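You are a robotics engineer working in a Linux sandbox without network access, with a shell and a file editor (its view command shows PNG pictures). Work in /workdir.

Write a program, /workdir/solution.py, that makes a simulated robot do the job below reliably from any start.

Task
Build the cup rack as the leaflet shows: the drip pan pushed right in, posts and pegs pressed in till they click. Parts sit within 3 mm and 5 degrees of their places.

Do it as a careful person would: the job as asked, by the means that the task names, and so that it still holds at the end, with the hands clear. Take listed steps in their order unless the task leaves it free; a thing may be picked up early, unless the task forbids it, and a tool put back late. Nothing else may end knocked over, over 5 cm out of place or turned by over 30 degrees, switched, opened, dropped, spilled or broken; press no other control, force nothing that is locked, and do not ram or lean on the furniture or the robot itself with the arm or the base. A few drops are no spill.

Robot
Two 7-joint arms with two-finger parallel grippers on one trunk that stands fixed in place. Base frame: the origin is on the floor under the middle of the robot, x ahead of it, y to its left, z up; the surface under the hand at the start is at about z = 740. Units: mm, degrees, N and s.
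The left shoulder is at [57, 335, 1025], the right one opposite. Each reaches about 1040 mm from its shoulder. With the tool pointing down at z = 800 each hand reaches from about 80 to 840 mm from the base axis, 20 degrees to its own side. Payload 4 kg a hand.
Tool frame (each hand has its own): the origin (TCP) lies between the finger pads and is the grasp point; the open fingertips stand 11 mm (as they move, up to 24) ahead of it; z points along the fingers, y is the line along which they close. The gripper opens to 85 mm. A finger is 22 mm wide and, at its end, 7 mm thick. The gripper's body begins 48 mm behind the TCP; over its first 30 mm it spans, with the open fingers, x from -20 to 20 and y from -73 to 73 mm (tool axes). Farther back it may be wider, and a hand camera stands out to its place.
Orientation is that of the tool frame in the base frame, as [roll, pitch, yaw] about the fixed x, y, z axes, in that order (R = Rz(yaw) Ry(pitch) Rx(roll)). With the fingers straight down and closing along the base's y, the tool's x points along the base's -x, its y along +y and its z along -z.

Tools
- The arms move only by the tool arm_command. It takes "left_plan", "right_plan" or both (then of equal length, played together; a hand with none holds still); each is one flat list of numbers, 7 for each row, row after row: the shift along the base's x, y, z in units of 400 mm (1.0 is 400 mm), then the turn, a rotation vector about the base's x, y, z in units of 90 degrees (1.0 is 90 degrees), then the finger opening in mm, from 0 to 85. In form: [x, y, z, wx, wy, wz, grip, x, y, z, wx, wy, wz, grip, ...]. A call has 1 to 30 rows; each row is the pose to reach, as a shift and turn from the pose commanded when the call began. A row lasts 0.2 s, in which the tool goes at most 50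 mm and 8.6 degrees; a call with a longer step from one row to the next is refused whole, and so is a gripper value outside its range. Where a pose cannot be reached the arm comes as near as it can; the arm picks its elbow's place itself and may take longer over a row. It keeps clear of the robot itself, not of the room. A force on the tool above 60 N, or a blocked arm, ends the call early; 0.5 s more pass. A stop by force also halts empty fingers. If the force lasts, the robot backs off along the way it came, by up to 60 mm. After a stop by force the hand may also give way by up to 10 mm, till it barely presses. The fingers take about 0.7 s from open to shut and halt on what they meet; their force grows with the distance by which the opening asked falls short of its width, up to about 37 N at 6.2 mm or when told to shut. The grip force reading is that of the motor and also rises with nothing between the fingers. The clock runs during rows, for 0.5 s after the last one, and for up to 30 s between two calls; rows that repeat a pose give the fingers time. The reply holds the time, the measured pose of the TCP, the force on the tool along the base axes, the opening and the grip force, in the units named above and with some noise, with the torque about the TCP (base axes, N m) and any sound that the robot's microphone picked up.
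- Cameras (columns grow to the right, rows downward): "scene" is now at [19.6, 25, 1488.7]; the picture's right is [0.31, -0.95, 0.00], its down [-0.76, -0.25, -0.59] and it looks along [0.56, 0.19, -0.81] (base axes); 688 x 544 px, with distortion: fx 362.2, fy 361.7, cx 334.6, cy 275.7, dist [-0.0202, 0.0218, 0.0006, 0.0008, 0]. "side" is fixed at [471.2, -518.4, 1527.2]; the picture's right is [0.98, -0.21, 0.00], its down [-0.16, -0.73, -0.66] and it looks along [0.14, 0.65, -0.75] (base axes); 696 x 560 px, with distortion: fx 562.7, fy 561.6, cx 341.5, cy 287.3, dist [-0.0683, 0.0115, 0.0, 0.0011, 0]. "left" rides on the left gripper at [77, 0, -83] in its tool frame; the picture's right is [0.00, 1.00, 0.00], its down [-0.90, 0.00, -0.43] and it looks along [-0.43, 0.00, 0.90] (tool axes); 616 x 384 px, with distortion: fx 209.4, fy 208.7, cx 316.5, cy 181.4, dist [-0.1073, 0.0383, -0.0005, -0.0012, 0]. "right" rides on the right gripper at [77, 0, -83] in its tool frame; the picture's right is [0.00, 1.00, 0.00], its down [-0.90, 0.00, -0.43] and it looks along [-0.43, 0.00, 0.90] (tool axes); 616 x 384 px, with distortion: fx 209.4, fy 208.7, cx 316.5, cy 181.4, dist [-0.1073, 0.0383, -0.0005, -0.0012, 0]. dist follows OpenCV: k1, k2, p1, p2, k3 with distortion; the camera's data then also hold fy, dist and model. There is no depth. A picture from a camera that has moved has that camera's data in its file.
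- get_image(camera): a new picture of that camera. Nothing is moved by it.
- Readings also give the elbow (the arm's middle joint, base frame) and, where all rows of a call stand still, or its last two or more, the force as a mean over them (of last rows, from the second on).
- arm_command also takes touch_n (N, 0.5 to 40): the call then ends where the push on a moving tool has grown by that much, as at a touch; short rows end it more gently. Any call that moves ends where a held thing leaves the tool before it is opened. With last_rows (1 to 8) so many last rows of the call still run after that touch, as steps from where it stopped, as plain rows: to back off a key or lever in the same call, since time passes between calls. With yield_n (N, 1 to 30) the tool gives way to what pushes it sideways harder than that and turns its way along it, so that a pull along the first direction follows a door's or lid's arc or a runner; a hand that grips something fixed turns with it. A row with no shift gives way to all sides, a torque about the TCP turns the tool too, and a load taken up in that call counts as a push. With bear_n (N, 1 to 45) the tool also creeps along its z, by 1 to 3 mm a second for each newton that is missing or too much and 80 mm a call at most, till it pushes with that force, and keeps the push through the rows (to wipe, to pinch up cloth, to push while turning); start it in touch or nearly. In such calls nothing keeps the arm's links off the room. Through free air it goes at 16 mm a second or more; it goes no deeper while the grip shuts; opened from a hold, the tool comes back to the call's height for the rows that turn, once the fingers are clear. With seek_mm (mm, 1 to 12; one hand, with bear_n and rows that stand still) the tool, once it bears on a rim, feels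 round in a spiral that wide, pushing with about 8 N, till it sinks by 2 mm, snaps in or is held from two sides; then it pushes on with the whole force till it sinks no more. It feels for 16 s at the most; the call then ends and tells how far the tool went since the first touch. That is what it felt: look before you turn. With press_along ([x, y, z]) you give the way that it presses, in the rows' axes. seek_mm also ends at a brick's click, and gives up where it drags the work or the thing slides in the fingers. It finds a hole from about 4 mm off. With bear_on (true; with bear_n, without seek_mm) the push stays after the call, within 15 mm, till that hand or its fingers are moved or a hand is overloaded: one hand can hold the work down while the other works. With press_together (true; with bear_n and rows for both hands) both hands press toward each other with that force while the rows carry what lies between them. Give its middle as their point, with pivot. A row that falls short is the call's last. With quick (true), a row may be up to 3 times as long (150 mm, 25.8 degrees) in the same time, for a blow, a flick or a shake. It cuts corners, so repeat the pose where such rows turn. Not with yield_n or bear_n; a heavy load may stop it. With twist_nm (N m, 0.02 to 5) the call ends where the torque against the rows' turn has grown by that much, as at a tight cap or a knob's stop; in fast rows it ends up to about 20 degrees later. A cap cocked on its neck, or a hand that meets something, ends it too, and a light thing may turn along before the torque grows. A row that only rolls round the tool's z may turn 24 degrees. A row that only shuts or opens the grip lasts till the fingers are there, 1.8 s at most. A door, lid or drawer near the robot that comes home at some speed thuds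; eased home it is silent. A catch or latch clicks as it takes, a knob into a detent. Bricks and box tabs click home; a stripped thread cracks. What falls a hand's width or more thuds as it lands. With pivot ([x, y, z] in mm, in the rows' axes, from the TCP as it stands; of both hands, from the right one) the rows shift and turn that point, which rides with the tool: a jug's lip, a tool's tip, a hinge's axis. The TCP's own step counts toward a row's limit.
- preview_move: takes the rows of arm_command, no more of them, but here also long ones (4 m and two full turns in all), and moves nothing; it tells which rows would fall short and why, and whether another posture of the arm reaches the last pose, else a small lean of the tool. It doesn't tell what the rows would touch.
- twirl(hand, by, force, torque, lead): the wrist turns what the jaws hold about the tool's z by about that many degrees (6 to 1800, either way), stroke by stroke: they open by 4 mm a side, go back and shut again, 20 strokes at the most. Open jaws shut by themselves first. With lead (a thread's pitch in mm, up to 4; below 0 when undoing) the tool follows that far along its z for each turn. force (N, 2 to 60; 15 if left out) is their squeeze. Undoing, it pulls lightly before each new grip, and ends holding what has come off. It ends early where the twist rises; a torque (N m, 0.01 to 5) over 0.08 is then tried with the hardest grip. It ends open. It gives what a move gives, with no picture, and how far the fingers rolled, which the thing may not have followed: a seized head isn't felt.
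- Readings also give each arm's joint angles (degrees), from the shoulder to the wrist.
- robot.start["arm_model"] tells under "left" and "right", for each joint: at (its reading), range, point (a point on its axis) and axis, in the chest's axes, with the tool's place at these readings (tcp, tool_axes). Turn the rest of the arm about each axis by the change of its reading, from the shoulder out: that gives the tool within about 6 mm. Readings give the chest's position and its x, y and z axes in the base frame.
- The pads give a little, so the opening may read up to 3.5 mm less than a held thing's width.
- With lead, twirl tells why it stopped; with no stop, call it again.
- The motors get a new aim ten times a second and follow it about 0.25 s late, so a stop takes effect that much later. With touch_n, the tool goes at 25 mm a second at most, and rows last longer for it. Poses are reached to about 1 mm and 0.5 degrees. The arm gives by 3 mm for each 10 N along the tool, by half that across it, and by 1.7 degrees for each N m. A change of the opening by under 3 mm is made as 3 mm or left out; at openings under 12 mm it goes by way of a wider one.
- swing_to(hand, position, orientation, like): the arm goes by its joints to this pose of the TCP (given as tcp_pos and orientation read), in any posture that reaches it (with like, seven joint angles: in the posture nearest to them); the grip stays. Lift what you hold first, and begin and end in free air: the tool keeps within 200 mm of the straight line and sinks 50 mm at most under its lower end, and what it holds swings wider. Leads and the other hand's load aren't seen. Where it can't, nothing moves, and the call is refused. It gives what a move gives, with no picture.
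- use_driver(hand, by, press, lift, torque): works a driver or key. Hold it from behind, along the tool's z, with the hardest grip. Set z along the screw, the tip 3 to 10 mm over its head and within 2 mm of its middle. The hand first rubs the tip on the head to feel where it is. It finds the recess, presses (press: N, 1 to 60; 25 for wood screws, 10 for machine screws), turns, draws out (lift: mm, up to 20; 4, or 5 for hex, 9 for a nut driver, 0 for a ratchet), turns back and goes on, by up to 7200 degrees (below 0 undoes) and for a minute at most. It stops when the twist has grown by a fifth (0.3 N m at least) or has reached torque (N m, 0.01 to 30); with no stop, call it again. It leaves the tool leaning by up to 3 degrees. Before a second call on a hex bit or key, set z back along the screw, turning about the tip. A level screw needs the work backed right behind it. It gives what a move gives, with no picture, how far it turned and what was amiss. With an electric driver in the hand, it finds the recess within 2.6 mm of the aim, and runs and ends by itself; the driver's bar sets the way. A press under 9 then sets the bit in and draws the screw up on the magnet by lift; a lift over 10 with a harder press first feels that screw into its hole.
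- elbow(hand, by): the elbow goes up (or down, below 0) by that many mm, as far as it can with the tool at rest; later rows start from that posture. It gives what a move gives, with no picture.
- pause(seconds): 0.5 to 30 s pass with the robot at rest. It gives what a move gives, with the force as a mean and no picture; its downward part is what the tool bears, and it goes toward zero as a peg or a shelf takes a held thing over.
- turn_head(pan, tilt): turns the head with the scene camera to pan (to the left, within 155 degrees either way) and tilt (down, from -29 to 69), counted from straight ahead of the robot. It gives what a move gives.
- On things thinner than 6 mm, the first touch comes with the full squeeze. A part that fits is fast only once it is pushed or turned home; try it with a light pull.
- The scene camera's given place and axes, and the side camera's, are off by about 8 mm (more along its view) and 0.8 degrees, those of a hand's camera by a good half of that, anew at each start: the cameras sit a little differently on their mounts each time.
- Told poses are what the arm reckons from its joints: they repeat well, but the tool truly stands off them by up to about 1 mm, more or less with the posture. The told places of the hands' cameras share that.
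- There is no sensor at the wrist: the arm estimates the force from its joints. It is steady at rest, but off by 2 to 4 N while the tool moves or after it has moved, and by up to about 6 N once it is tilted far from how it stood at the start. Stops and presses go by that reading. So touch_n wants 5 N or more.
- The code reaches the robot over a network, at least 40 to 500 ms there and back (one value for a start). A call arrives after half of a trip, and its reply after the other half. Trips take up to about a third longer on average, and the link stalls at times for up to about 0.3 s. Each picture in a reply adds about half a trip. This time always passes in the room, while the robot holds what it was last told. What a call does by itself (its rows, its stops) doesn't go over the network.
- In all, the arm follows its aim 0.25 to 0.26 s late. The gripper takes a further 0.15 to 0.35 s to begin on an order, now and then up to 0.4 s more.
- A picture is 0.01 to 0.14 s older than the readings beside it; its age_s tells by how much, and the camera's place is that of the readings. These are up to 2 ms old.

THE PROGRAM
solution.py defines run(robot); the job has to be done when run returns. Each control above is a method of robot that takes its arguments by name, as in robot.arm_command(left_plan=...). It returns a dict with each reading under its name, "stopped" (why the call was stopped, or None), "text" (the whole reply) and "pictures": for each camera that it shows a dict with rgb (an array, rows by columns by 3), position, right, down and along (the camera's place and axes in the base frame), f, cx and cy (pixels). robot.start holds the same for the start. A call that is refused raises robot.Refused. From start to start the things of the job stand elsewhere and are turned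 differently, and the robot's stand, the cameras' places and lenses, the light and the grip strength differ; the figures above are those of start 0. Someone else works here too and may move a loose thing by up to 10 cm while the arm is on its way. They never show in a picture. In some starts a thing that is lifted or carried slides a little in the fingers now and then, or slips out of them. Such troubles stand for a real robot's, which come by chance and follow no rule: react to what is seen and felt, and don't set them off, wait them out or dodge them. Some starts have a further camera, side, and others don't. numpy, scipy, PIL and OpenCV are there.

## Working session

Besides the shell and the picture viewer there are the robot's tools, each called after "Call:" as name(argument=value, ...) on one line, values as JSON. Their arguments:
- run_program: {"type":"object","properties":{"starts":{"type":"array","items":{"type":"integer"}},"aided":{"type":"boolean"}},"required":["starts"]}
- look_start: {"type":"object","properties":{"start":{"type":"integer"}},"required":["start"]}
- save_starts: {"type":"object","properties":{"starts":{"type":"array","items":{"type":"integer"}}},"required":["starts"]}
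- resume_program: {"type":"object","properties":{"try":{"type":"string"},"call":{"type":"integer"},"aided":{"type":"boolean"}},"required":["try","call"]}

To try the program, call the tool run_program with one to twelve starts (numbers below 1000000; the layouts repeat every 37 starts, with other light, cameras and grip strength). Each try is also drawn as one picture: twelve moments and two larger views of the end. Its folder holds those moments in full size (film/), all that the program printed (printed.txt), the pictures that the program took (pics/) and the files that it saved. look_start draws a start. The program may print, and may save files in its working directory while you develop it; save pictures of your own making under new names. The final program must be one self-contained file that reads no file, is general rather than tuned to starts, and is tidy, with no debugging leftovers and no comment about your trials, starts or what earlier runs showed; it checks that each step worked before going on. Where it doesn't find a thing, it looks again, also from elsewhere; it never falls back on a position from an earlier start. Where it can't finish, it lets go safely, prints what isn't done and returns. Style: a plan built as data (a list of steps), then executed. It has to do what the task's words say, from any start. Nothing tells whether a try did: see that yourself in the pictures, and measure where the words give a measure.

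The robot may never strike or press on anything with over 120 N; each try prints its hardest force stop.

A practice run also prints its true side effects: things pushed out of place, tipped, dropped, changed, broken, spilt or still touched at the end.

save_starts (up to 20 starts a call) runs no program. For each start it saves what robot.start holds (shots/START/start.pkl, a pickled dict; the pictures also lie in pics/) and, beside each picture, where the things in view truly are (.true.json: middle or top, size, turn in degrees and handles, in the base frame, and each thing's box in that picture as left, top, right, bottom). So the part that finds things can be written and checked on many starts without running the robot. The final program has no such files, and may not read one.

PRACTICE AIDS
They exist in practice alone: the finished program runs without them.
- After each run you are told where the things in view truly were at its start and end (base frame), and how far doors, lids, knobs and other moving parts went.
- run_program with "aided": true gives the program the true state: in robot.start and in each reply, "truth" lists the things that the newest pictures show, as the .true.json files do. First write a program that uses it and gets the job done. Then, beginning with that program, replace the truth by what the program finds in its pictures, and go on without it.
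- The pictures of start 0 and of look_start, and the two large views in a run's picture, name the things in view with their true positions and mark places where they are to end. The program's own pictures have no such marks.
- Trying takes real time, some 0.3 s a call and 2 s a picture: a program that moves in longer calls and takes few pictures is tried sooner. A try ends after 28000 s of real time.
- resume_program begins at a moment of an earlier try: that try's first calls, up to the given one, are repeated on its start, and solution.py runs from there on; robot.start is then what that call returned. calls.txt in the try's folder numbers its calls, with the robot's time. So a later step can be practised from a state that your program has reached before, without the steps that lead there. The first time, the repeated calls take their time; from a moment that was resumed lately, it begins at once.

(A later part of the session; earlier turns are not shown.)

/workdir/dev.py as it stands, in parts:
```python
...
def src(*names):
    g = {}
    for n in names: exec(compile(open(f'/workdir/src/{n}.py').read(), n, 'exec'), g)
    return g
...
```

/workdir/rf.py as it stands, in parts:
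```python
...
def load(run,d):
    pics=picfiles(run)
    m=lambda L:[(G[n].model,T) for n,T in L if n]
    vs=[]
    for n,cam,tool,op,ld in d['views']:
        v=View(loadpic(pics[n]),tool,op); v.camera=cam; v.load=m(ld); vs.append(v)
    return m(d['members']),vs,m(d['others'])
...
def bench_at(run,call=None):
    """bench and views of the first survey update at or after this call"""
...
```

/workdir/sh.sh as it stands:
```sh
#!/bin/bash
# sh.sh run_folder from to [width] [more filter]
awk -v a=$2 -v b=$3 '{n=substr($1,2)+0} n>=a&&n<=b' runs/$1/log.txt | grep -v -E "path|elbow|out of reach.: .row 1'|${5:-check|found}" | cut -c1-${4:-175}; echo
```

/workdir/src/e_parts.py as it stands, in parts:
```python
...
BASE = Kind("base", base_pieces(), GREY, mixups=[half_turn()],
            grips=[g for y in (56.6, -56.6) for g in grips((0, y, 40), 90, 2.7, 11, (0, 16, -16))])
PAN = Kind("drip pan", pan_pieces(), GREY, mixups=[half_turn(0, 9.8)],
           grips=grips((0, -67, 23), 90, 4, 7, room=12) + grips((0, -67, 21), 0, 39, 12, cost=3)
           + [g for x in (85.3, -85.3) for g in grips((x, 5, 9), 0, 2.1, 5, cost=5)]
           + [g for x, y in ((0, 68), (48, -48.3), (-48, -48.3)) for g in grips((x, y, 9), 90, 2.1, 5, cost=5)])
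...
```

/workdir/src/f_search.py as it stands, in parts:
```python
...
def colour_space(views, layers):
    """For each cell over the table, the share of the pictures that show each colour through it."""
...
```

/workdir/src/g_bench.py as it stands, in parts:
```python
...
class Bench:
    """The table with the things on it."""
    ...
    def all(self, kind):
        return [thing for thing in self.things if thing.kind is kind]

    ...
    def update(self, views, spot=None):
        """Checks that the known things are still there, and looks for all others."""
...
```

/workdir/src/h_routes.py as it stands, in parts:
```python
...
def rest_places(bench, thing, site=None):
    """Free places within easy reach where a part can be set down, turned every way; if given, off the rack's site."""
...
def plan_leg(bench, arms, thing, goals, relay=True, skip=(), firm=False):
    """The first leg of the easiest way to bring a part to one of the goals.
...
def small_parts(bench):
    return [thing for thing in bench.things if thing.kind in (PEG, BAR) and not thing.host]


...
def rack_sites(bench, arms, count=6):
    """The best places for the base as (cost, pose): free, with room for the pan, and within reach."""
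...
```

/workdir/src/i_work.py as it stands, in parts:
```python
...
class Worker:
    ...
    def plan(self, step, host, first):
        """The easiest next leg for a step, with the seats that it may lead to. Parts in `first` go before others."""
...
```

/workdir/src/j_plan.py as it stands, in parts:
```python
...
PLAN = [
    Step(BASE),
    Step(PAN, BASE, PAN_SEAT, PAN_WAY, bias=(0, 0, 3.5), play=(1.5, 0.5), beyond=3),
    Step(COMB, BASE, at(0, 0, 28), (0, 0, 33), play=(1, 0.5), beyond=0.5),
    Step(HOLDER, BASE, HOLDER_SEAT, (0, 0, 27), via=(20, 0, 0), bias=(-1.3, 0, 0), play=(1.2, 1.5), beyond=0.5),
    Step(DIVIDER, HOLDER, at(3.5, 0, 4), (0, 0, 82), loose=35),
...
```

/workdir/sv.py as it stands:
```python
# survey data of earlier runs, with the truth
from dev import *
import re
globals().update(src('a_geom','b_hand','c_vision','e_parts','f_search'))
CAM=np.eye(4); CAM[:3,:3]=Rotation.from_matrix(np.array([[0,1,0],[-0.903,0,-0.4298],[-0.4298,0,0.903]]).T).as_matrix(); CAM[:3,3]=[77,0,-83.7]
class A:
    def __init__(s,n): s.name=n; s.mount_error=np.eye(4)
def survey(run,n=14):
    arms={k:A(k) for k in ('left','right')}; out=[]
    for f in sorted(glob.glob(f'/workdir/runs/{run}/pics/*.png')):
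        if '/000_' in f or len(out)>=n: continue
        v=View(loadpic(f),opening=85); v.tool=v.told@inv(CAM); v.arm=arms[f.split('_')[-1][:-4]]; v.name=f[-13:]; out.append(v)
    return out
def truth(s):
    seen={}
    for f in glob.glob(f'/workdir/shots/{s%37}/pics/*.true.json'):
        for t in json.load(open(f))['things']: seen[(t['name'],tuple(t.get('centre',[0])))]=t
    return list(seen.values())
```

```bash
cd /workdir && cat t12.py | head -50; ls -la runs/022_start4/ runs/022_start4/film | head -30; free -g | head -2; nproc
```

```text
from off import *
G=src('a_geom','b_hand','c_vision','d_arm','e_parts','f_search','f_strays','g_bench','h_routes','i_work','j_plan'); 
import off; off.__dict__.update(G); globals().update(G)
off.NAMES={'cup rack base':BASE,'upper tier':TIER,'drip pan':PAN,'chopstick holder':HOLDER,'saucer comb':COMB,'carrying bar':BAR}
off.KINDS={k.name:k for k in (BASE,PAN,COMB,HOLDER,DIVIDER,POST,TIER,PEG,BAR,POST_BLOCK,DIVIDER_BLOCK)}
G['note']=lambda *a:None
class W(Worker):
    def __init__(s,k,paths=False): s.arms=arms_of(k); s.bench=bench_of(k); s.out=[]; s.paths=[] if paths else None
    def go(s,arm,goal):
        if s.paths is not None:
            t=time.time(); P=np.array(plan_path(arm,goal,s.bench)[0]); s.paths.append((arm.load and arm.load.kind.name,P,s.bench.heights([arm.load]),time.time()-t,arm.postures(P)[1].min(), arm.load and np.array([apply(T@arm.hold,arm.load.kind.model.corners)[:,2].min()-740 for T in P])))
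        arm.tool=goal; arm.joints=arm.postures([goal])[0][0]
    def pick(s,leg):
        arm,thing,grip=leg.arm,leg.thing,leg.grip
        for o in s.arms:
            if o is not arm: o.tool=at(440,o.side*620,1040,o.side*90)@DOWN; o.joints=o.postures([o.tool])[0][0]
        arm.grip=arm.opening=grip.opening; s.go(arm,thing.pose@grip.pose@HOVER); arm.opening=grip.width; arm.grip=0
        arm.tool=shifted(thing.pose@grip.pose,(0,0,36 if thing.host else 22))
        arm.load,arm.hold=thing,grip.hold; thing.host=None; s.out.append(f'{thing.kind.name.split()[-1][:4]}:{arm.name[0]}{lean_of(thing.pose@grip.pose):.0f}')
    def bring(s,leg,place):
        s.pick(leg); s.go(leg.arm,shifted(place@inv(leg.arm.hold),(0,0,16))); leg.thing.pose=place; s.out[-1]+='>'; leg.arm.load=None; leg.arm.tool=shifted(leg.arm.tool,(0,0,44))
    def fit_in(s,leg,step,host,seat):
        t=leg.thing; again=t.step is step
        if not again: s.pick(leg); s.go(leg.arm,shifted(host.pose@pose(step.way)@seat@inv(leg.arm.hold),(0,0,25))); leg.arm.load=None
        t.pose=host.pose@seat; t.host=host; t.step=step; t.seat=seat; t.home=leg.grip.firm; leg.arm.tool=t.pose@leg.grip.pose@HOVER
        s.out[-1]+=f'+{leg.cost:.0f}' if again else f'/{lean_of(t.pose@leg.grip.pose):.0f}({leg.cost:.0f})'
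    def play(s):
        for st in PLAN:
            try: s.do(st)
            except Setback as e: s.out.append('FAIL '+str(e)); break
        return s
if __name__=='__main__':
  for k in map(int,sys.argv[1:]):
    t=time.time(); w=W(k).play()
    print(k,f'{time.time()-t:.0f}s',' '.join(w.out),flush=True)
runs/022_start4/:
total 1664
drwxr-xr-x  4 agent agent    4096 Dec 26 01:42 .
drwxr-xr-x 95 agent agent    4096 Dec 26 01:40 ..
-rw-r--r--  1 agent agent  488023 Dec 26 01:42 bench21.pkl
-rw-r--r--  1 agent agent     415 Jan  1  1970 calls.txt
drwxr-xr-x  2 agent agent    4096 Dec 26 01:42 film
-rw-r--r--  1 agent agent 1033044 Jan  1  1970 film.png
-rw-r--r--  1 agent agent    2190 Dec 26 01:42 log.txt
drwxr-xr-x  2 agent agent    4096 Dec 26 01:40 pics
-rw-r--r--  1 agent agent       0 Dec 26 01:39 printed.txt
-rw-r--r--  1 agent agent  119240 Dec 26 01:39 solution.py
-rw-r--r--  1 agent agent   28570 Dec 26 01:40 truth.pkl

runs/022_start4/film:
total 2496
drwxr-xr-x 2 agent agent   4096 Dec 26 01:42 .
drwxr-xr-x 4 agent agent   4096 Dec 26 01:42 ..
-rw-r--r-- 1 agent agent 219046 Jan  1  1970 00_0s.png
-rw-r--r-- 1 agent agent 219046 Jan  1  1970 01_0s.png
-rw-r--r-- 1 agent agent 207643 Jan  1  1970 02_7s.png
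-rw-r--r-- 1 agent agent 207643 Jan  1  1970 03_7s.png
-rw-r--r-- 1 agent agent 207643 Jan  1  1970 04_7s.png
-rw-r--r-- 1 agent agent 207746 Jan  1  1970 05_14s.png
-rw-r--r-- 1 agent agent 207746 Jan  1  1970 06_14s.png
-rw-r--r-- 1 agent agent 204985 Jan  1  1970 07_20s.png
-rw-r--r-- 1 agent agent 204985 Jan  1  1970 08_20s.png
-rw-r--r-- 1 agent agent 204985 Jan  1  1970 09_20s.png
-rw-r--r-- 1 agent agent 215278 Jan  1  1970 10_21s.png
-rw-r--r-- 1 agent agent 215278 Jan  1  1970 11_21s.png
               total        used        free      shared  buff/cache   available
Mem:               3           0           3           0           0           3
2
```

```bash
cd /workdir && cut -c1-120 runs/022_start4/log.txt; ls -la --time-style=full-iso runs/022_start4/*.pkl runs/022_start4/log.txt; echo; head -60 runs/022_start5/log.txt | cut -c1-100 | sed -n '30,60p'; dmesg 2>/dev/null | tail -5; cat /sys/fs/cgroup/memory.max /sys/fs/cgroup/memory.events 2>/dev/null
```

```text
#21 20s found upper tier 0.84 [640.4 442.8 740.0] 90.64 [0.0 0.0 1.0]
#21 20s found base 0.87 [695.1 130.5 740.0] -91.93 [0.0 0.0 1.0]
#21 20s found saucer comb 0.85 [865.4 521.1 740.0] 61.21 [0.0 0.0 1.0]
#21 20s found drip pan 0.79 [780.0 -174.1 740.0] -88.99 [0.0 0.0 1.0]
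#21 20s found chopstick holder 0.77 [838.0 -317.0 740.0] -83.59 [0.0 0.0 1.0]
#21 20s found upper tier 0.85 [642.7 445.6 740.0] 91.04 [0.0 0.0 1.0]
#21 20s found base 0.85 [699.0 129.8 740.0] -91.58 [0.0 0.0 1.0]
#21 20s found saucer comb 0.86 [866.7 525.9 740.0] 61.44 [0.0 0.0 1.0]
#21 20s found drip pan 0.78 [782.4 -170.0 740.0] -88.65 [0.0 0.0 1.0]
#21 20s found chopstick holder 0.75 [841.6 -311.3 740.0] -83.13 [0.0 0.0 1.0]
#21 20s found carrying bar 0.80 [521.4 143.3 740.0] 66.20 [0.0 0.0 1.0]
#21 20s found carrying bar 0.78 [484.6 311.6 740.0] 146.50 [0.0 0.0 1.0]
#21 20s found post block 0.79 [619.2 -189.2 740.0] -90.01 [0.0 0.0 1.0]
#21 20s found divider 0.77 [575.3 40.8 744.0] 87.16 [0.0 0.0 1.0]
#21 20s found peg 0.76 [565.0 -310.2 749.9] -141.74 [1.0 -0.0 -0.1]
#21 20s found peg 0.76 [480.8 -174.8 749.9] 43.14 [1.0 -0.0 -0.1]
#21 20s found peg 0.75 [550.3 -233.2 749.9] -82.39 [1.0 0.0 -0.1]
#21 20s check upper tier 0.86 [0.0 0.0 -0.0 0.0 -0.0 -0.0]
#21 20s check base 0.85 [-0.1 -0.1 -0.0 0.0 0.0 -0.0]
#21 20s check saucer comb 0.86 [0.0 -0.1 0.0 0.0 -0.0 -0.0]
#21 20s check drip pan 0.79 [-0.1 0.1 -0.0 -0.0 0.0 0.0]
#21 20s check chopstick holder 0.75 [-0.1 0.1 -0.0 -0.0 -0.0 0.1]
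#21 20s check carrying bar 0.80 [-0.0 0.0 -0.0 -0.0 0.0 -0.0]
#21 20s check carrying bar 0.78 [0.0 0.1 -0.0 -0.0 -0.0 -0.0]
#21 20s check post block 0.79 [-0.0 -0.0 -0.0 0.0 -0.0 -0.0]
#21 20s check divider block 0.77 [-0.1 0.0 -0.0 -0.0 -0.0 0.1]
#21 20s check peg 0.76 [0.1 -0.0 -0.0 -0.0 0.0 0.0]
#21 20s check peg 0.76 [0.1 -0.1 -0.0 0.0 -0.0 -0.0]
#21 20s check peg 0.75 [0.1 -0.0 -0.0 -0.0 -0.0 -0.0]
#21 20s   measure post 0.81 0 [-0.1 0.0 -0.0 0.2 0.0 0.0]
#21 20s   measure post 0.78 0 [-0.1 0.2 -0.0 0.2 0.3 0.0]
#21 20s   measure post 0.75 0 [0.0 0.1 -0.0 0.2 -0.1 0.0]
#21 20s   measure post 0.75 0 [-0.0 0.2 -0.0 0.1 0.1 0.0]
#21 20s   measure divider 0.82 0 [-0.2 0.0 -0.0 -0.1 -0.0 -0.0]
-rw-r--r-- 1 agent agent 488023 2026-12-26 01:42:20.524322681 +0000 runs/022_start4/bench21.pkl
-rw-r--r-- 1 agent agent   2190 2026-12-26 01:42:19.789033729 +0000 runs/022_start4/log.txt
-rw-r--r-- 1 agent agent  28570 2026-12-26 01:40:15.593028490 +0000 runs/022_start4/truth.pkl

#21 20s   measure post 0.80 0 [-0.2 0.0 0.0 0.0 -0.0 0.0]
#21 20s   measure post 0.78 0 [-0.0 0.1 0.0 0.0 -0.0 0.0]
#21 20s   measure post 0.75 0 [-0.1 0.0 0.0 -0.2 0.1 0.0]
#21 20s   measure post 0.76 0 [0.1 -0.2 0.0 -0.5 0.4 0.0]
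#21 20s   measure divider 0.73 0 [0.1 0.1 -0.0 0.1 0.0 -0.0]
#21 20s    path 370.02 0 217.91 835.20
#21 20s    path 358.20 0 215.08 835.20
#21 20s    path 107.74 0 204 817.42
#21 20s    path 279.66 0 204 817.42
#21 20s    path 213.27 0 204 911.43
#21 20s    path 428.79 0 251.34 827.20
#21 20s site 10.86 [440.0 60.0] -130.00
#21 20s    path 370.02 0 217.91 835.20
#21 20s    path 438.40 0 429.62 1040.00
#23 56s travel right [440.0 -620.0 1040.0] (0.17 0.25) [-48.7 24.9 -17.6 76.9 7.2 79.2 121.2]
#23 56s    path 52.32 0 204 1010.30
#24 60s travel left [529.2 226.6 853.1] (0.67 0.54) [10.4 45.4 1.0 77.3 -4.7 73.3 -12.2]
#25 60s locate base 0.70 [0.1 -0.3 0.0 0.0 0.0 -0.0]
#27 64s lower [0.2 -0.6 0.9] [-1.4 -0.8 0.3]
#28 65s grip 2.90 [-1.2 -0.9 0.3] 36.00
#30 66s hold base 0.54 1 0.64 [1.3 0.4 0.5] [-0.1 0.2 -0.0] 2.90
#30 66s       true-est [-0.3 1.1 0.6] tilt 1/0.2 yaw -0.2
#30 66s    path 366.49 0 217.61 835.24
#31 71s travel left [481.4 20.9 811.4] (0.40 0.26) [32.5 47.0 -22.2 88.3 39.4 56.4 56.3]
#32 71s hold base 0.68 0 0.68 [0.2 0.1 -0.0] [0.0 0.1 0.0] 2.90
#32 71s       true-est [0.2 0.2 -0.1] tilt 1/0.2 yaw -0.2
#33 73s lower [-0.8 -0.4 -0.3] [-1.8 0.3 -1.3]
#36 76s locate base 0.76 [1.0 0.8 0.0 -0.0 0.0 -0.3]
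#36 76s    DONE base true-est [0.0 0.2 -0.0] tilt 0/0.0 yaw 0.3 | host None
#36 76s    path 3325.46 0 685.14 887.83
#36 76s    path 2005.28 0 619.70 848.40
```

```bash
cd /workdir && cat off.py; cat t28.py; sed -n 1,60p t30.py
```

```text
"""offline planning on benches made from the truth"""
from sv import *
import time
G=src('a_geom','b_hand','c_vision','d_arm','e_parts','f_search','g_bench','h_routes'); globals().update(G)
NAMES={'cup rack base':BASE,'upper tier':TIER,'drip pan':PAN,'chopstick holder':HOLDER,'saucer comb':COMB,'carrying bar':BAR}
KINDS={k.name:k for k in (BASE,PAN,COMB,HOLDER,DIVIDER,POST,TIER,PEG,BAR,POST_BLOCK,DIVIDER_BLOCK)}
class R: pass
def arms_of(s):
    r=R(); r.start=pickle.load(open(f'shots/{s}/start.pkl','rb')); return [Arm(r,n) for n in ('left','right')]
def bench_of(s):
    b=Bench()
    if os.path.exists(f'benches/{s}.pkl'):
        ths,b.top,b.clutter=pickle.load(open(f'benches/{s}.pkl','rb'))
        b.things=[Thing(KINDS[n],T) for n,T,h in ths]
        for t,(n,T,h) in zip(b.things,ths): t.host=b.things[h] if h is not None else None
        return b
    b.clutter[:]=0; b.top[:30]=False; b.top[:,-12:]=False
    tr=truth(s); posts=[t for t in tr if t['name']=='rack post']
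    for t in tr:
        c=t.get('centre'); 
        if t['name'] in NAMES:
            k=NAMES[t['name']]; b.things.append(Thing(k,at(c[0],c[1],740,t['yaw'])))
        if t['name']=='divider': b.things+=b.unpack(DIVIDER,at(c[0],c[1],744,t['yaw']))
        if t['name']=='cup peg': b.things.append(Thing(PEG,at(c[0],c[1],740,t['yaw']+90)@PEG.rests[0 if t['tilt'] else 1]))
    c=np.mean([t['centre'] for t in posts],0); b.things+=b.unpack(POST_BLOCK,at(c[0],c[1],740,posts[0]['yaw']+180)@at(0,-22))
    b.clutter[215:]=280
    return b
if __name__=='__main__':
    ims=[]
    for s in range(37):
        b=bench_of(s); arms=arms_of(s); t=time.time(); sites=rack_sites(b,arms); 
        print(s,[(round(c),*P[:2,3].round().astype(int).tolist(),round(yaw_of(P))) for c,P in sites[:1]],end=' ')
        im=np.zeros((*GRID_SIZE,3),np.uint8); im[b.top]=60; h=b.heights(); im[h>0]=np.clip(110+h[h>0]/2,0,255)[:,None]
        if sites:
            P=sites[0][1]
            for m,T,c in ((BASE.model,P,(255,0,0)),(HOLDER.model,P@HOLDER_SEAT,(255,0,255)),(PAN.model,P@pose(PAN_WAY)@PAN_SEAT,(0,200,255))):
                f=footprint(m,T); im[f]=im[f]//2+np.array(c)//2
        im=im[::-1,::-1][10:,:320].copy(); cv2.putText(im,str(s),(3,14),0,.5,(0,255,255),2); ims.append(im)
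    cv2.imwrite('v/a.png',tile(ims,6))
"""t28.py RUN call KIND spotx spoty z  truth-near x y : hunt diagnostics"""
import rf, time
from rf import *
G=src('a_geom','b_hand','c_vision','d_arm','e_parts','f_search','f_strays','g_bench'); rf.__dict__.update(G); rf.G=G; globals().update(G)
def truths(run,lo,hi):
    f=open(f'runs/{run}/truth.pkl','rb'); out=[]
    try:
        while True:
            n,t=pickle.load(f)
            if lo<=n<=hi: out+=t['things'] if isinstance(t,dict) else t
    except EOFError: return out
a=sys.argv[1:]; run,call,kind=a[0],int(a[1]),G[a[2]]; spot=np.array(list(map(float,a[3:5]))); near_xy=np.array(list(map(float,a[6:8])))
tr_=min((t for t in truths(run,call-16,call) if 'centre' in t and kind.name.split()[-1] in t['name']),key=lambda t:norm(np.array(t['centre'][:2])-near_xy)); print(tr_)
b,views=rf.bench_at(run,call); things=[t for t in b.things if norm(t.pose[:2,3]-spot)<420]
vs=best_views(views,HOLDER.model,at(*spot,TABLE+20),10); print([v.number for v in vs])
tr=Traces(kind,spot,vs,things,b.top,b.clutter.astype(np.float32))
c=np.array(tr_['centre'])
for g in tr.guesses(at(*spot,float(a[5]))): print(np.round(apply(g,kind.model.middle)-c),np.round(g[:3,2],2),round(tr.score(g),2))
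turns=Rotation.random(3000,CHANCE).as_matrix(); gs=tr.climb(turns,c+np.zeros((3000,3)),3)
for g in gs:
  for T in [g]+[g@m for m in kind.mixups]:
    seen=best_views(views,kind.model,T,5); f=Fit([(kind.model,T)],seen,T@pose(kind.model.middle),[4,4,4,5,5,5],(5,4,3,2,2),solids(things))
    skin=apply(f.pose,kind.model.skin); depths=np.max([TABLE-skin[:,2]]+[m.depth(apply(inv(U),skin)) for m,U in solids(things)],axis=0)
    print('near truth',np.round(apply(f.pose,kind.model.middle)-c),np.round(f.pose[:3,2],2),round(tr.score(g),2),round(tr.score(f.pose),2),round(f.score,2),depths.max().round(1),(depths>2.5).mean().round(2))
"""t30.py RUN... : calibration tests"""
import rf, time
from rf import *
G=src('a_geom','b_hand','c_vision','d_arm','e_parts','f_search','f_strays','g_bench','h_routes','i_work'); G['note']=lambda *a:None; rf.__dict__.update(G); rf.G=G; globals().update(G)
def fresh(run):
    b,views=rf.bench_at(run,0); arms=list({v.arm:0 for v in views}); 
    for a in arms: a.mount_error=np.eye(4)
    used={v.arm:inv(v.told)@v.camera for v in views}
    for v in views: v.camera=v.told
    return views,arms,used
def vec(T): return np.r_[T[:3,3],turn_of(T)].round(2)
def quality(views,arms,things):
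    out=[]
    for a in arms:
        ss=[]
        for m,T in things:
            vs=best_views([v for v in views if v.arm is a],m,T,7)
            if len(vs)>=3: ss.append(Fit([(m,T)],vs,pose(T[:3,3]),[3,3,.01,.01,.01,2],(4,3,2,2)).score)
        out.append(np.round(ss,2).tolist())
    return out
if __name__=='__main__':
  for run in sys.argv[1:]:
    views,arms,used=fresh(run); w=Worker.__new__(Worker); w.arms=arms; t0=time.time(); w.calibrate(views); t=time.time()-t0
    b,_=rf.bench_at(run,0); things=solids(t for t in b.things if t.kind in (BASE,TIER,COMB,PAN,HOLDER))
    print(run,round(t,1),*[vec(a.mount_error) for a in arms],'moved',[round(max(gap(a.mount_error,used[a])),1) for a in arms],quality(views,arms,things),flush=True)
```

```bash
cd /workdir && cat rf.py | sed -n 1,45p; cat > t40.py <<'EOF'
"""peak memory by stage"""
import rf, time, tracemalloc
from rf import *
G=src('a_geom','b_hand','c_vision','d_arm','e_parts','f_search','f_strays','g_bench','h_routes','i_work','j_plan'); G['note']=lambda *a:None; rf.__dict__.update(G); rf.G=G; globals().update(G)
import resource
run=sys.argv[1]; st=int(run.split('start')[1])%37
class R: pass
r=R(); r.start=pickle.load(open(f'shots/{st}/start.pkl','rb'))
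b,views=rf.bench_at(run,21)
tracemalloc.start()
def stage(n,f):
    tracemalloc.reset_peak(); t=time.time(); out=f(); print(n,round(tracemalloc.get_traced_memory()[1]/1e6),'MB now',round(tracemalloc.get_traced_memory()[0]/1e6),round(time.time()-t,1),'s rss',resource.getrusage(0).ru_maxrss//1000,flush=True); return out
w=Worker(r); arms=w.arms
stage('space',lambda:colour_space(views,36))
b2=Bench(); stage('update',lambda:b2.update(views))
sites=stage('sites',lambda:rack_sites(b,arms))
base=b.all(BASE)[0]
stage('leg',lambda:[plan_leg(b,arms,base,[[s]],False,small_parts(b)).cost for c,s in sites])
stage('rest',lambda:rest_places(b,b.all(PAN)[0]))
w.bench=b; base.pose=sites[0][1]
for s in PLAN[1:3]: stage('plan '+s.kind.name,lambda:w.plan(s,base,[]))
EOF
python3 t40.py 022_start4
```

```text
"""rf.py RUN call[,call..] [size] : overlay of the best fit of each member kind made after those calls (red before, yellow after)"""
from dev import *
G=src('a_geom','b_hand','c_vision','d_arm','e_parts','f_search','g_bench'); globals().update(G)
def fits(run):
    f=open(f'runs/{run}/fits.pkl','rb'); out=[]
    while True:
        try: out.append(pickle.load(f))
        except EOFError: return out
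def picfiles(run): return [p for p in sorted(glob.glob(f'runs/{run}/pics/*.png'),key=lambda p:int(p.split('/')[-1].split('_')[0])) if '/000_' not in p]
def load(run,d):
    pics=picfiles(run)
    m=lambda L:[(G[n].model,T) for n,T in L if n]
    vs=[]
    for n,cam,tool,op,ld in d['views']:
        v=View(loadpic(pics[n]),tool,op); v.camera=cam; v.load=m(ld); vs.append(v)
    return m(d['members']),vs,m(d['others'])
def draw(v,members,motion,others,label,size=620):
    uv=[np.vstack([v.project(apply(M@T,v.edge_points(m,M@T,[(a,M@U) for a,U in members if U is not T]+others)[0])) for m,T in members]) for M in (np.eye(4),motion)]
    if not len(uv[1]): return overlay(v.rgb,[],size,label=label,box=[(0,0),(616,384)])
    return overlay(v.rgb,uv,size,25,label,cols=((0,0,255),(0,255,255)))
class _A: pass
def bench_at(run,call=None):
    """bench and views of the first survey update at or after this call"""
    ns=sorted(int(f.split('bench')[-1][:-4]) for f in glob.glob(f'runs/{run}/bench*.pkl')); n=ns[-1] if call is None else min(k for k in ns if k>=call)
    ths,top,clutter,vs=pickle.load(open(f'runs/{run}/bench{n}.pkl','rb')); KINDS={k.name:k for k in G.values() if isinstance(k,Kind)}
    b=Bench(); b.top,b.clutter=top,clutter; b.things=[Thing(KINDS[k],T) for k,T,h in ths]
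    for t,(k,T,h) in zip(b.things,ths): t.host=b.things[h] if h is not None else None
    pics=picfiles(run); arms={}; views=[]
    for num,name,cam,tool,op,wood in vs:
        v=View(loadpic(pics[num]),tool,op); v.camera=cam; v.arm=arms.setdefault(name,_A()); v.arm.wood=wood; v.arm.name=name; v.number=num; views.append(v)
    return b,views
def crops(views,point,r=120,size=330,things=()):
    ims=[]
    for v in views:
        loc=apply(inv(v.camera),point); uv=v.pixels(loc)
        if loc[2]<20 or not v.inside(uv,10): continue
        px=r*v.focal[0]/loc[2]; k=size/(2*px); M=np.array([[k,0,size/2-k*uv[0]],[0,k,size/2-k*uv[1]]])
        im=cv2.warpAffine(v.rgb[:,:,::-1],M,(size,size),flags=cv2.INTER_CUBIC)
        for m,T in things:
            for q in v.project(apply(T,v.edge_points(m,T)[0]))@M[:,:2].T+M[:,2]: cv2.circle(im,tuple(map(int,q)),1,(0,255,255),-1)
        cv2.putText(im,str(v.number),(3,14),0,.5,(0,255,255),1); ims.append((norm(loc),im))
    return [im for _,im in sorted(ims,key=lambda e:e[0])]
if __name__=='__main__':
    ims=[]; args=sys.argv[1:]; size=int(args.pop()) if len(args)%2 else 420
    for run,calls in zip(args[::2],args[1::2]):
space 155 MB now 82 0.9 s rss 316
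update 184 MB now 42 16.8 s rss 360
sites 774 MB now 46 2.3 s rss 979
leg 55 MB now 47 3.3 s rss 979
rest 126 MB now 47 0.3 s rss 979
plan drip pan 54 MB now 47 1.0 s rss 979
plan saucer comb 53 MB now 48 1.0 s rss 979
```

```bash
cd /workdir && grep -n -E "chopstick|divider" runs/022_start10/log.txt | grep -v -E "found|check" | cut -c1-170 | head -60
```

```text
34:#21 27s   measure divider 0.78 0 [-0.0 0.0 -0.0 -0.1 -0.0 -0.2]
70:#50 114s   measure divider 0.77 0 [-0.1 0.0 -0.0 0.0 -0.0 -0.2]
109:#83 186s   measure divider 0.78 0 [-0.1 0.1 -0.0 0.0 -0.0 -0.1]
192:#135 312s leg chopstick holder 4.01 right [3.5 -41.8 84.3] 0.00 0
197:#138 324s locate chopstick holder 0.71 [0.4 -0.1 -0.0 -0.0 0.0 -0.1]
200:#143 332s hold chopstick holder 0.70 0 0.70 [-0.8 -0.1 -0.1] [0.0 -0.1 0.1] 2.90
205:#145 337s hold chopstick holder 0.35 0 0.35 [0.4 0.2 0.3] [0.0 -0.0 -0.1] 2.90
206:#145 337s hold chopstick holder 0.35 9 0.56 [-10.7 -0.9 0.1] [0.7 -7.1 1.1] 2.90
211:#147 341s hold chopstick holder 0.57 0 0.57 [0.0 -0.1 0.0] [0.0 0.0 0.0] 2.90
221:#153 351s   measure chopstick holder 0.81 0 [2.1 -0.7 -5.5 -0.2 0.6 0.2]
222:#153 351s seated chopstick holder 0.81 [2.1 -0.7 -5.5] 0.64
223:#153 351s    DONE chopstick holder true-est [-0.4 -0.4 -5.0] tilt 0/0.6 yaw -0.3 | host true-est [-4.6 2.2 0.0] tilt 0/0.0 yaw -0.0
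225:#153 351s leg divider 4.99 right [-5.3 0.0 100.4] 16.01 0
228:#155 355s locate divider 0.82 [-0.2 0.7 -0.0 0.0 0.0 -0.1]
229:#155 355s   measure divider 0.81 0 [0.0 -0.2 0.0 -0.1 0.0 0.1]
232:#160 363s hold divider 0.66 0 0.66 [-0.0 0.1 -0.0] [-0.0 0.0 0.0] 2.90
237:#162 368s hold divider 0.64 0 0.64 [-0.0 0.1 0.0] [-0.0 0.0 0.0] 2.90
239:#162 368s locate chopstick holder 0.63 [0.3 -0.8 -0.0 -0.0 -0.0 -0.1]
240:#162 368s   measure chopstick holder 0.75 0 [0.1 0.2 -0.0 0.2 -0.5 -0.0]
242:#164 372s hold divider 0.63 0 0.63 [0.0 0.1 0.0] [-0.0 0.0 -0.0] 2.90
244:#164 372s locate chopstick holder 0.61 [0.1 -0.1 -0.0 -0.0 -0.0 -0.1]
245:#164 372s   measure chopstick holder 0.77 0 [0.1 -0.5 -0.0 0.5 -0.2 0.2]
249:#169 382s locate chopstick holder 0.55 [-2.1 2.8 -0.0 0.0 0.0 2.3]
250:#169 382s   measure chopstick holder 0.63 0 [1.5 0.5 -0.0 0.3 0.1 0.1]
251:#169 382s   measure divider 0.53 0 [0.0 -0.5 -0.3 0.1 0.0 -0.1]
252:#169 382s seated divider 0.53 [0.0 -0.5 -0.3] 0.14
253:#169 382s    DONE divider true-est [0.6 -1.5 -5.0] tilt 0/0.8 yaw -2.5 | host true-est [0.7 -1.7 -5.0] tilt 0/0.8 yaw -2.6
642:#422 938s   measure chopstick holder 0.53 0 [2.3 1.5 -3.4 0.1 1.5 -5.7]
643:#422 938s inspect chopstick holder 0.53 4.38 5.93 False
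648:#422 938s   measure chopstick holder 0.52 0 [2.3 1.6 -1.2 0.2 2.2 -4.7]
657:#422 938s leg chopstick holder 914.91 left [3.5 -39.0 75.9] 58.16 0
662:#427 969s locate chopstick holder 0.60 [0.9 0.6 0.0 -0.0 0.0 -0.0]
663:#427 969s   measure chopstick holder 0.21 0 [0.6 -0.0 -0.0 0.2 0.1 0.3]
664:#427 969s SETBACK the chopstick holder is not in the base
681:#449 1004s   measure chopstick holder 0.54 0 [1.1 -0.0 -0.0 -0.3 0.9 0.6]
690:#449 1004s leg chopstick holder 1032.25 left [12.3 41.8 86.6] 31.12 None
691:#449 1004s SETBACK there is no way to bring the chopstick holder to its place
705:#471 1051s   measure chopstick holder 0.59 0 [0.4 -0.2 -0.0 -0.1 0.5 0.6]
714:#471 1051s leg chopstick holder 1032.74 left [12.3 41.8 86.6] 31.61 None
715:#471 1051s SETBACK there is no way to bring the chopstick holder to its place
729:#493 1099s   measure chopstick holder 0.62 0 [1.1 -0.3 -0.0 0.1 0.4 1.8]
748:#493 1099s leg chopstick holder 1007.17 left [12.3 -41.8 86.6] 32.06 None
749:#493 1099s SETBACK there is no way to bring the chopstick holder to its place
763:#515 1149s   measure chopstick holder 0.64 0 [0.1 -0.4 -0.0 -0.1 -0.0 1.3]
782:#515 1149s leg chopstick holder 1016.18 right [12.3 -41.8 86.6] 32.05 None
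783:#515 1149s SETBACK there is no way to bring the chopstick holder to its place
797:#537 1200s   measure chopstick holder 0.65 0 [1.5 -0.4 -0.0 -0.1 -2.0 0.8]
822:#537 1200s leg chopstick holder 1054.76 right [12.3 -41.8 86.6] 30.05 None
823:#537 1200s SETBACK there is no way to bring the chopstick holder to its place
837:#559 1247s   measure divider 0.46 0 [-0.2 -0.1 -2.0 0.1 -0.2 -0.0]
838:#559 1247s inspect divider 0.46 2.05 0.19 True
839:#559 1247s   measure chopstick holder 0.68 0 [0.7 -0.2 -0.0 -0.1 -1.4 0.4]
862:#559 1247s leg chopstick holder 1034.46 right [12.3 -41.8 86.6] 28.66 None
863:#559 1247s SETBACK there is no way to bring the chopstick holder to its place
877:#581 1296s   measure divider 0.46 0 [-0.1 0.1 -2.0 -0.0 -0.1 -0.0]
878:#581 1296s inspect divider 0.46 2.01 0.11 True
879:#581 1296s   measure chopstick holder 0.71 0 [0.3 0.1 -0.0 -0.0 -0.4 0.1]
902:#581 1296s leg chopstick holder 1028.63 right [12.3 -41.8 86.6] 28.31 None
903:#581 1296s SETBACK there is no way to bring the chopstick holder to its place
```

```bash
cd /workdir && ./sh.sh 022_start10 135 153 170; python3 rf.py 022_start10 143,145,147,153 480
```

```text
#135 312s locate base 0.73 [0.9 0.3 0.0 -0.0 -0.0 0.2]
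#135 312s   measure saucer comb 0.88 0 [-1.0 0.6 0.3 -0.2 0.2 -0.3]
#135 312s seated saucer comb 0.88 [-1.0 0.6 0.3] 0.40
#135 312s    DONE saucer comb true-est [-0.2 0.4 0.0] tilt 0/0.3 yaw 0.0 | host true-est [-0.8 0.4 0.0] tilt 0/0.0 yaw -0.3
#135 312s leg chopstick holder 4.01 right [3.5 -41.8 84.3] 0.00 0
#136 320s travel left [440.0 620.0 1040.0] (0.55 0.30) [-40.6 23.8 -4.8 77.5 2.0 78.6 125.5]
#137 324s travel right [695.9 -198.9 884.3] (1.26 0.37) [8.7 55.3 -8.2 48.0 7.0 77.3 69.6]
#138 324s locate chopstick holder 0.71 [0.4 -0.1 -0.0 -0.0 0.0 -0.1]
#140 329s lower [1.7 -0.5 0.3] [0.4 0.3 0.6]
#141 331s grip 2.90 [0.1 0.5 0.9] 36.60
#143 332s hold chopstick holder 0.70 0 0.70 [-0.8 -0.1 -0.1] [0.0 -0.1 0.1] 2.90
#143 332s       true-est [-1.1 0.2 0.2] tilt 0/0.1 yaw -0.1
#143 332s vantage 398.98 401.68
#144 337s travel right [503.4 133.5 879.9] (0.99 0.23) [38.5 55.1 -19.9 51.9 16.7 75.2 95.7]
#145 337s hold chopstick holder 0.35 0 0.35 [0.4 0.2 0.3] [0.0 -0.0 -0.1] 2.90
#145 337s hold chopstick holder 0.35 9 0.56 [-10.7 -0.9 0.1] [0.7 -7.1 1.1] 2.90
#145 337s       true-est [4.5 -2.8 -11.8] tilt 5/7.0 yaw 0.9
#145 337s       true-est [4.5 -2.8 -11.8] tilt 5/7.0 yaw 0.9
#145 337s locate base 0.84 [-0.0 1.3 -0.0 0.0 0.0 -0.1]
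#146 341s lower [-0.5 -0.4 0.0] [1.0 0.8 -0.7]
#147 341s hold chopstick holder 0.57 0 0.57 [0.0 -0.1 0.0] [0.0 0.0 0.0] 2.90
#147 341s       true-est [3.2 -2.0 -11.5] tilt 2/0.3 yaw 1.5
#147 341s locate base 0.81 [0.3 -0.1 -0.0 0.0 0.0 0.0]
#149 345s   ! stopped in row 6 (right hand): touch 
#149 345s lower [0.5 -0.2 -8.7] [2.8 -0.5 0.3]
#150 347s   ! stopped in row 4 (right hand): touch 
#150 347s lower [0.1 -1.0 -8.5] [1.2 -0.6 1.3]
#150 347s enter 8.48 [0.0 0.0 0.0] [1.2 -0.6 1.3] False
#150 347s press [1.2 -0.6 1.3] False
#153 351s locate base 0.67 [-0.5 -0.0 -0.0 -0.0 0.0 0.8]
#153 351s   measure chopstick holder 0.81 0 [2.1 -0.7 -5.5 -0.2 0.6 0.2]
#153 351s seated chopstick holder 0.81 [2.1 -0.7 -5.5] 0.64
#153 351s    DONE chopstick holder true-est [-0.4 -0.4 -5.0] tilt 0/0.6 yaw -0.3 | host true-est [-4.6 2.2 0.0] tilt 0/0.0 yaw -0.0
#153 351s leg divider 4.99 right [-5.3 0.0 100.4] 16.01 0
```

View /workdir/v/a.png

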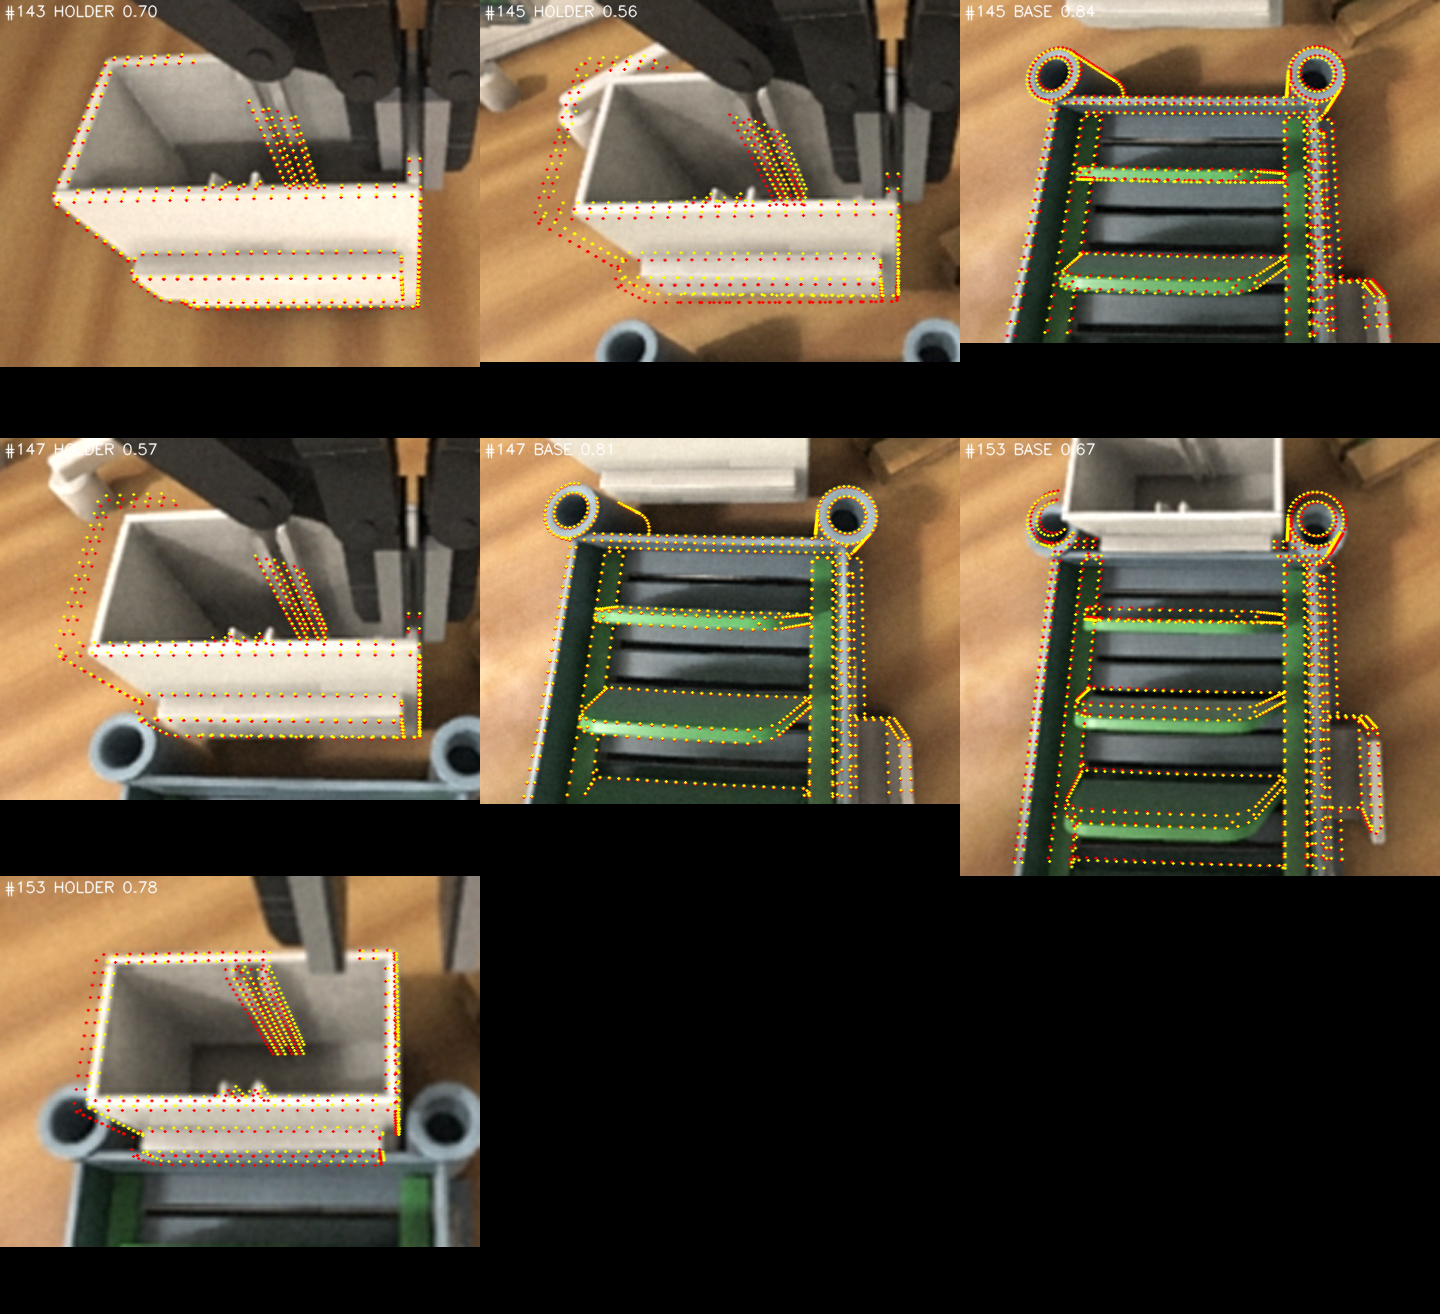

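```bash
cd /workdir && cat src/c_vision.py; cat t34.py
```

```text
# ----------------------------------------------------------------------------
# Pictures, and fitting models to their edges
# ----------------------------------------------------------------------------


EDGE_CONTRAST = 0.045       # the change of brightness across a pixel at which an edge counts half
LUCK = 0.3                  # the share of a model's edges that may be found where there is no such thing


class View:
    """A picture with the pose of its camera, and of the hand that carries the camera."""

    def __init__(self, picture, tool=None, opening=None):
        self.rgb = np.ascontiguousarray(picture["rgb"][:, :, :3])
        self.size = np.array(self.rgb.shape[1::-1])
        self.focal = np.array([picture["f"], picture.get("fy", picture["f"])], float)
        self.centre = np.array([picture["cx"], picture["cy"]], float)
        self.lens = np.array([[self.focal[0], 0, self.centre[0]], [0, self.focal[1], self.centre[1]], [0, 0, 1]])
        self.dist = np.array(picture.get("dist", np.zeros(5)), float)
        self.told = np.eye(4)
        axes = np.array([picture["right"], picture["down"], picture["along"]], float).T
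        self.told[:3, :3] = Rotation.from_matrix(axes).as_matrix()
        self.told[:3, 3] = picture["position"]
        self.camera = self.told
        self.tool, self.opening = tool, opening
        self.tone = cv2.GaussianBlur(self.rgb.astype(np.float32), (0, 0), 0.5)
        self.colours = None

    @property
    def eye(self):
        return self.camera[:3, 3]

    def pixels(self, local):
        """Pixel places of points given in the camera's frame."""
        z = np.maximum(local[..., 2], 1.0)
        x, y = local[..., 0] / z, local[..., 1] / z
        k1, k2, p1, p2, k3 = self.dist
        r2 = np.minimum(x * x + y * y, 6.0)
        radial = 1 + r2 * (k1 + r2 * (k2 + r2 * k3))
        u = x * radial + 2 * p1 * x * y + p2 * (r2 + 2 * x * x)
        v = y * radial + 2 * p2 * x * y + p1 * (r2 + 2 * y * y)
        return np.stack([u, v], axis=-1) * self.focal + self.centre

    def project(self, points):
        return self.pixels(apply(inv(self.camera), points))

    def inside(self, uv, border=3):
        return ((uv > border) & (uv < self.size - 1 - border)).all(axis=-1)

    def shows(self, points, blockers):
        """Which of the points lie in the picture, hidden neither by the fingers nor by a (model, pose, margin)."""
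        local = apply(inv(self.camera), points)
        shown = (local[:, 2] > 15) & self.inside(self.pixels(local))
        for model, T, margin in [(fingers_model(self.opening), self.tool, 1.0), *blockers]:
            shown[shown] = ~model.hides(apply(inv(T), self.eye), apply(inv(T), points[shown]), margin)
        return shown

    def edge_points(self, model, T, others=()):
        """The model's edge points (own frame) that show in this picture when it is at T."""
        points, tangents = model.outline(apply(inv(T), self.eye))
        shown = self.shows(apply(T, points), [(model, T, -0.25)] + [(m, U, 0.3) for m, U in others])
        return points[shown], tangents[shown]

    def edges_near(self, uv, along, reach):
        """Places (pixels across the edge) and strengths of the best edges near each point."""
        across = along[:, ::-1] * [-1, 1]
        steps = np.arange(-reach - 1, reach + 1.01, 0.5)
        profile = 0
        for slide in (-1.0, 0.0, 1.0):
            grid = (uv + slide * along)[:, None] + steps[None, :, None] * across[:, None]
            profile = profile + cv2.remap(self.tone, grid.astype(np.float32), None,
                                          cv2.INTER_CUBIC, borderMode=cv2.BORDER_REPLICATE)
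        slope = (profile[:, 2:] - profile[:, :-2]) / 3
        grey = slope.mean(axis=2)
        g = np.sqrt(grey ** 2 + 3 * ((slope - grey[..., None]) ** 2).sum(axis=2))
        left, mid, right = g[:, :-2], g[:, 1:-1], g[:, 2:]
        level = profile[:, 2:-2].mean(axis=2) / 3 + 25
        peak = np.where((mid > left) & (mid >= right), mid / level, 0)
        place = steps[2:-2] + 0.25 * (left - right) / np.minimum(left - 2 * mid + right, -1e-9)
        best = np.argsort(-peak, axis=1)[:, :4]
        peak, place = np.take_along_axis(peak, best, 1), np.take_along_axis(place, best, 1)
        strength = peak ** 2 / (peak ** 2 + EDGE_CONTRAST ** 2)
        return np.where(peak > 0, place, 0), strength, across



class Match:
    """A model's visible edge points in one picture, with the picture's edges near them."""

    def __init__(self, view, model, T, reach, others=()):
        self.view = view
        points, tangents = view.edge_points(model, T, others)
        uv = view.project(apply(T, points))
        step = view.project(apply(T, points + 0.5 * tangents)) - uv
        length = np.linalg.norm(step, axis=1)
        keep = length > 0.04
        self.points, self.uv = points[keep], uv[keep]
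        self.weight = np.minimum(1.0, length[keep] * model.spacing * 0.7)
        self.place, self.strength = np.zeros((2, 0, 4))
        self.across = np.zeros((0, 2))
        if keep.any():
            self.place, self.strength, self.across = view.edges_near(self.uv, unit(step[keep]), reach)

    def offsets(self, in_camera):
        """How far each point has moved across its edge with the model at this pose."""
        return ((self.view.pixels(apply(in_camera, self.points)) - self.uv) * self.across).sum(axis=1)

    def pull(self, offsets, width):
        """Where each point is drawn to, relative to its present place, and how strongly."""
        miss = self.place - offsets[:, None]
        like = self.strength * np.exp(-0.5 * (miss / width) ** 2)
        total = like.sum(axis=1)
        return (like * miss).sum(axis=1) / (total + 1e-9), self.weight * total / (total + 0.15)

    def support(self, offsets, width=0.9):
        miss = self.place - offsets[:, None]
        return (self.strength * np.exp(-0.5 * (miss / width) ** 2)).max(axis=1, initial=0)


def adjust(scene, spread, reaches, others=()):
    """Finds the parameters at which models lie on the pictures' edges.

    scene(x) lists (view, camera pose, model, model pose); spread is what is known of x
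    beforehand (zero mean). Gives x, the share of the edges that were found, and their number.
    """
    spread = np.asarray(spread, float)
    x = np.zeros(len(spread))

    def in_cameras(x):
        return [inv(camera) @ T for _, camera, _, T in scene(x)]

    for reach in reaches:
        matches, shown = [], scene(x)
        for view, camera, model, T in shown:
            view.camera = camera
            fellows = [(m, U) for v, _, m, U in shown if v is view and U is not T]
            matches.append(Match(view, model, T, reach, fellows + list(others)))
        before = np.concatenate([m.offsets(U) for m, U in zip(matches, in_cameras(x))])
        rates = np.array([np.concatenate([m.offsets(U) for m, U in zip(matches, in_cameras(x + 0.05 * e))])
                          - before for e in np.eye(len(x))]).T / 0.05
        cuts = np.cumsum([len(m.points) for m in matches])[:-1]
        change = np.zeros(len(x))
        for width in np.maximum(0.55, reach * np.array([0.6, 0.6, 0.45, 0.45, 0.35, 0.35, 0.3])):
            pulls = [m.pull(o, width) for m, o in zip(matches, np.split(rates @ change, cuts))]
            miss, weight = (np.concatenate(column) for column in zip(*pulls))
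            information = (rates.T * weight) @ rates + np.diag(spread ** -2)
            change += np.linalg.solve(information, rates.T @ (weight * miss) - (x + change) / spread ** 2)
        x += change
    support = np.concatenate([m.support(o) for m, o in zip(matches, np.split(rates @ change, cuts))])
    weight = np.concatenate([m.weight for m in matches])
    return x, float(support @ weight / (weight.sum() + 8)), weight.sum() + 8


class Fit:
    """Models that move as one, fitted to pictures from a first guess.

    members and others (which may hide them) are lists of (model, pose). spread says how far
    the guess may be off along and about the axes of frame. `motion` leads from it to the fit.
    """

    def __init__(self, members, views, frame, spread, reaches=(5, 3, 2, 2), others=()):
        back = inv(frame)

        def scene(x):
            motion = frame @ pose(x[:3], x[3:]) @ back
            return [(view, view.camera, model, motion @ T) for view in views for model, T in members]

        self.change, self.score, edges = adjust(scene, spread, reaches, others)
        self.motion = frame @ pose(self.change[:3], self.change[3:]) @ back
        self.pose, self.edges = self.motion @ members[0][1], edges / len(views)
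        self.middle = apply(self.pose, members[0][0].middle)

    def beats(self, rival, margin=0.0):
        """Whether it is the better fit. At one and the same place, the one that explains more edges is."""
        if norm(self.middle - rival.middle) > 24:
            return self.score > rival.score + margin
        return (self.score - LUCK) * self.edges > (rival.score - LUCK + margin) * rival.edges
from t30 import *
import collections as C
cnt=C.Counter()
for run in sys.argv[1:]:
    seen=set(); log=open(f'runs/{run}/log.txt').read().split('\n')
    for d in rf.fits(run):
        if list(d['spread'])!=[.12,.12,.12,.08,.08,.08] or d['call'] in seen: continue
        seen.add(d['call']); mem,vs,_=rf.load(run,d); v=vs[0]; w=Worker.__new__(Worker); w.bench=Bench(); a=rf._A(); a.load=Thing(G[d['members'][0][0]],mem[0][1]); a.hold=inv(v.tool)@mem[0][1]; a.opening=0
        out=[]; G['note']=lambda *x: out.append(x)
        try: w.check_load(a,v)
        except Setback: pass
        cnt[a.load.kind.name]+=1; o=out[0]
        if o[3] in (4,5): print(run,d['call'],o[1],round(o[2],2),round(o[4],2),o[6].round(1),[l[l.index('tilt'):] for l in log if l.startswith(f"#{d['call']} ") and 'true-est' in l and 'DONE' not in l][:1],flush=True)
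print(cnt)
```

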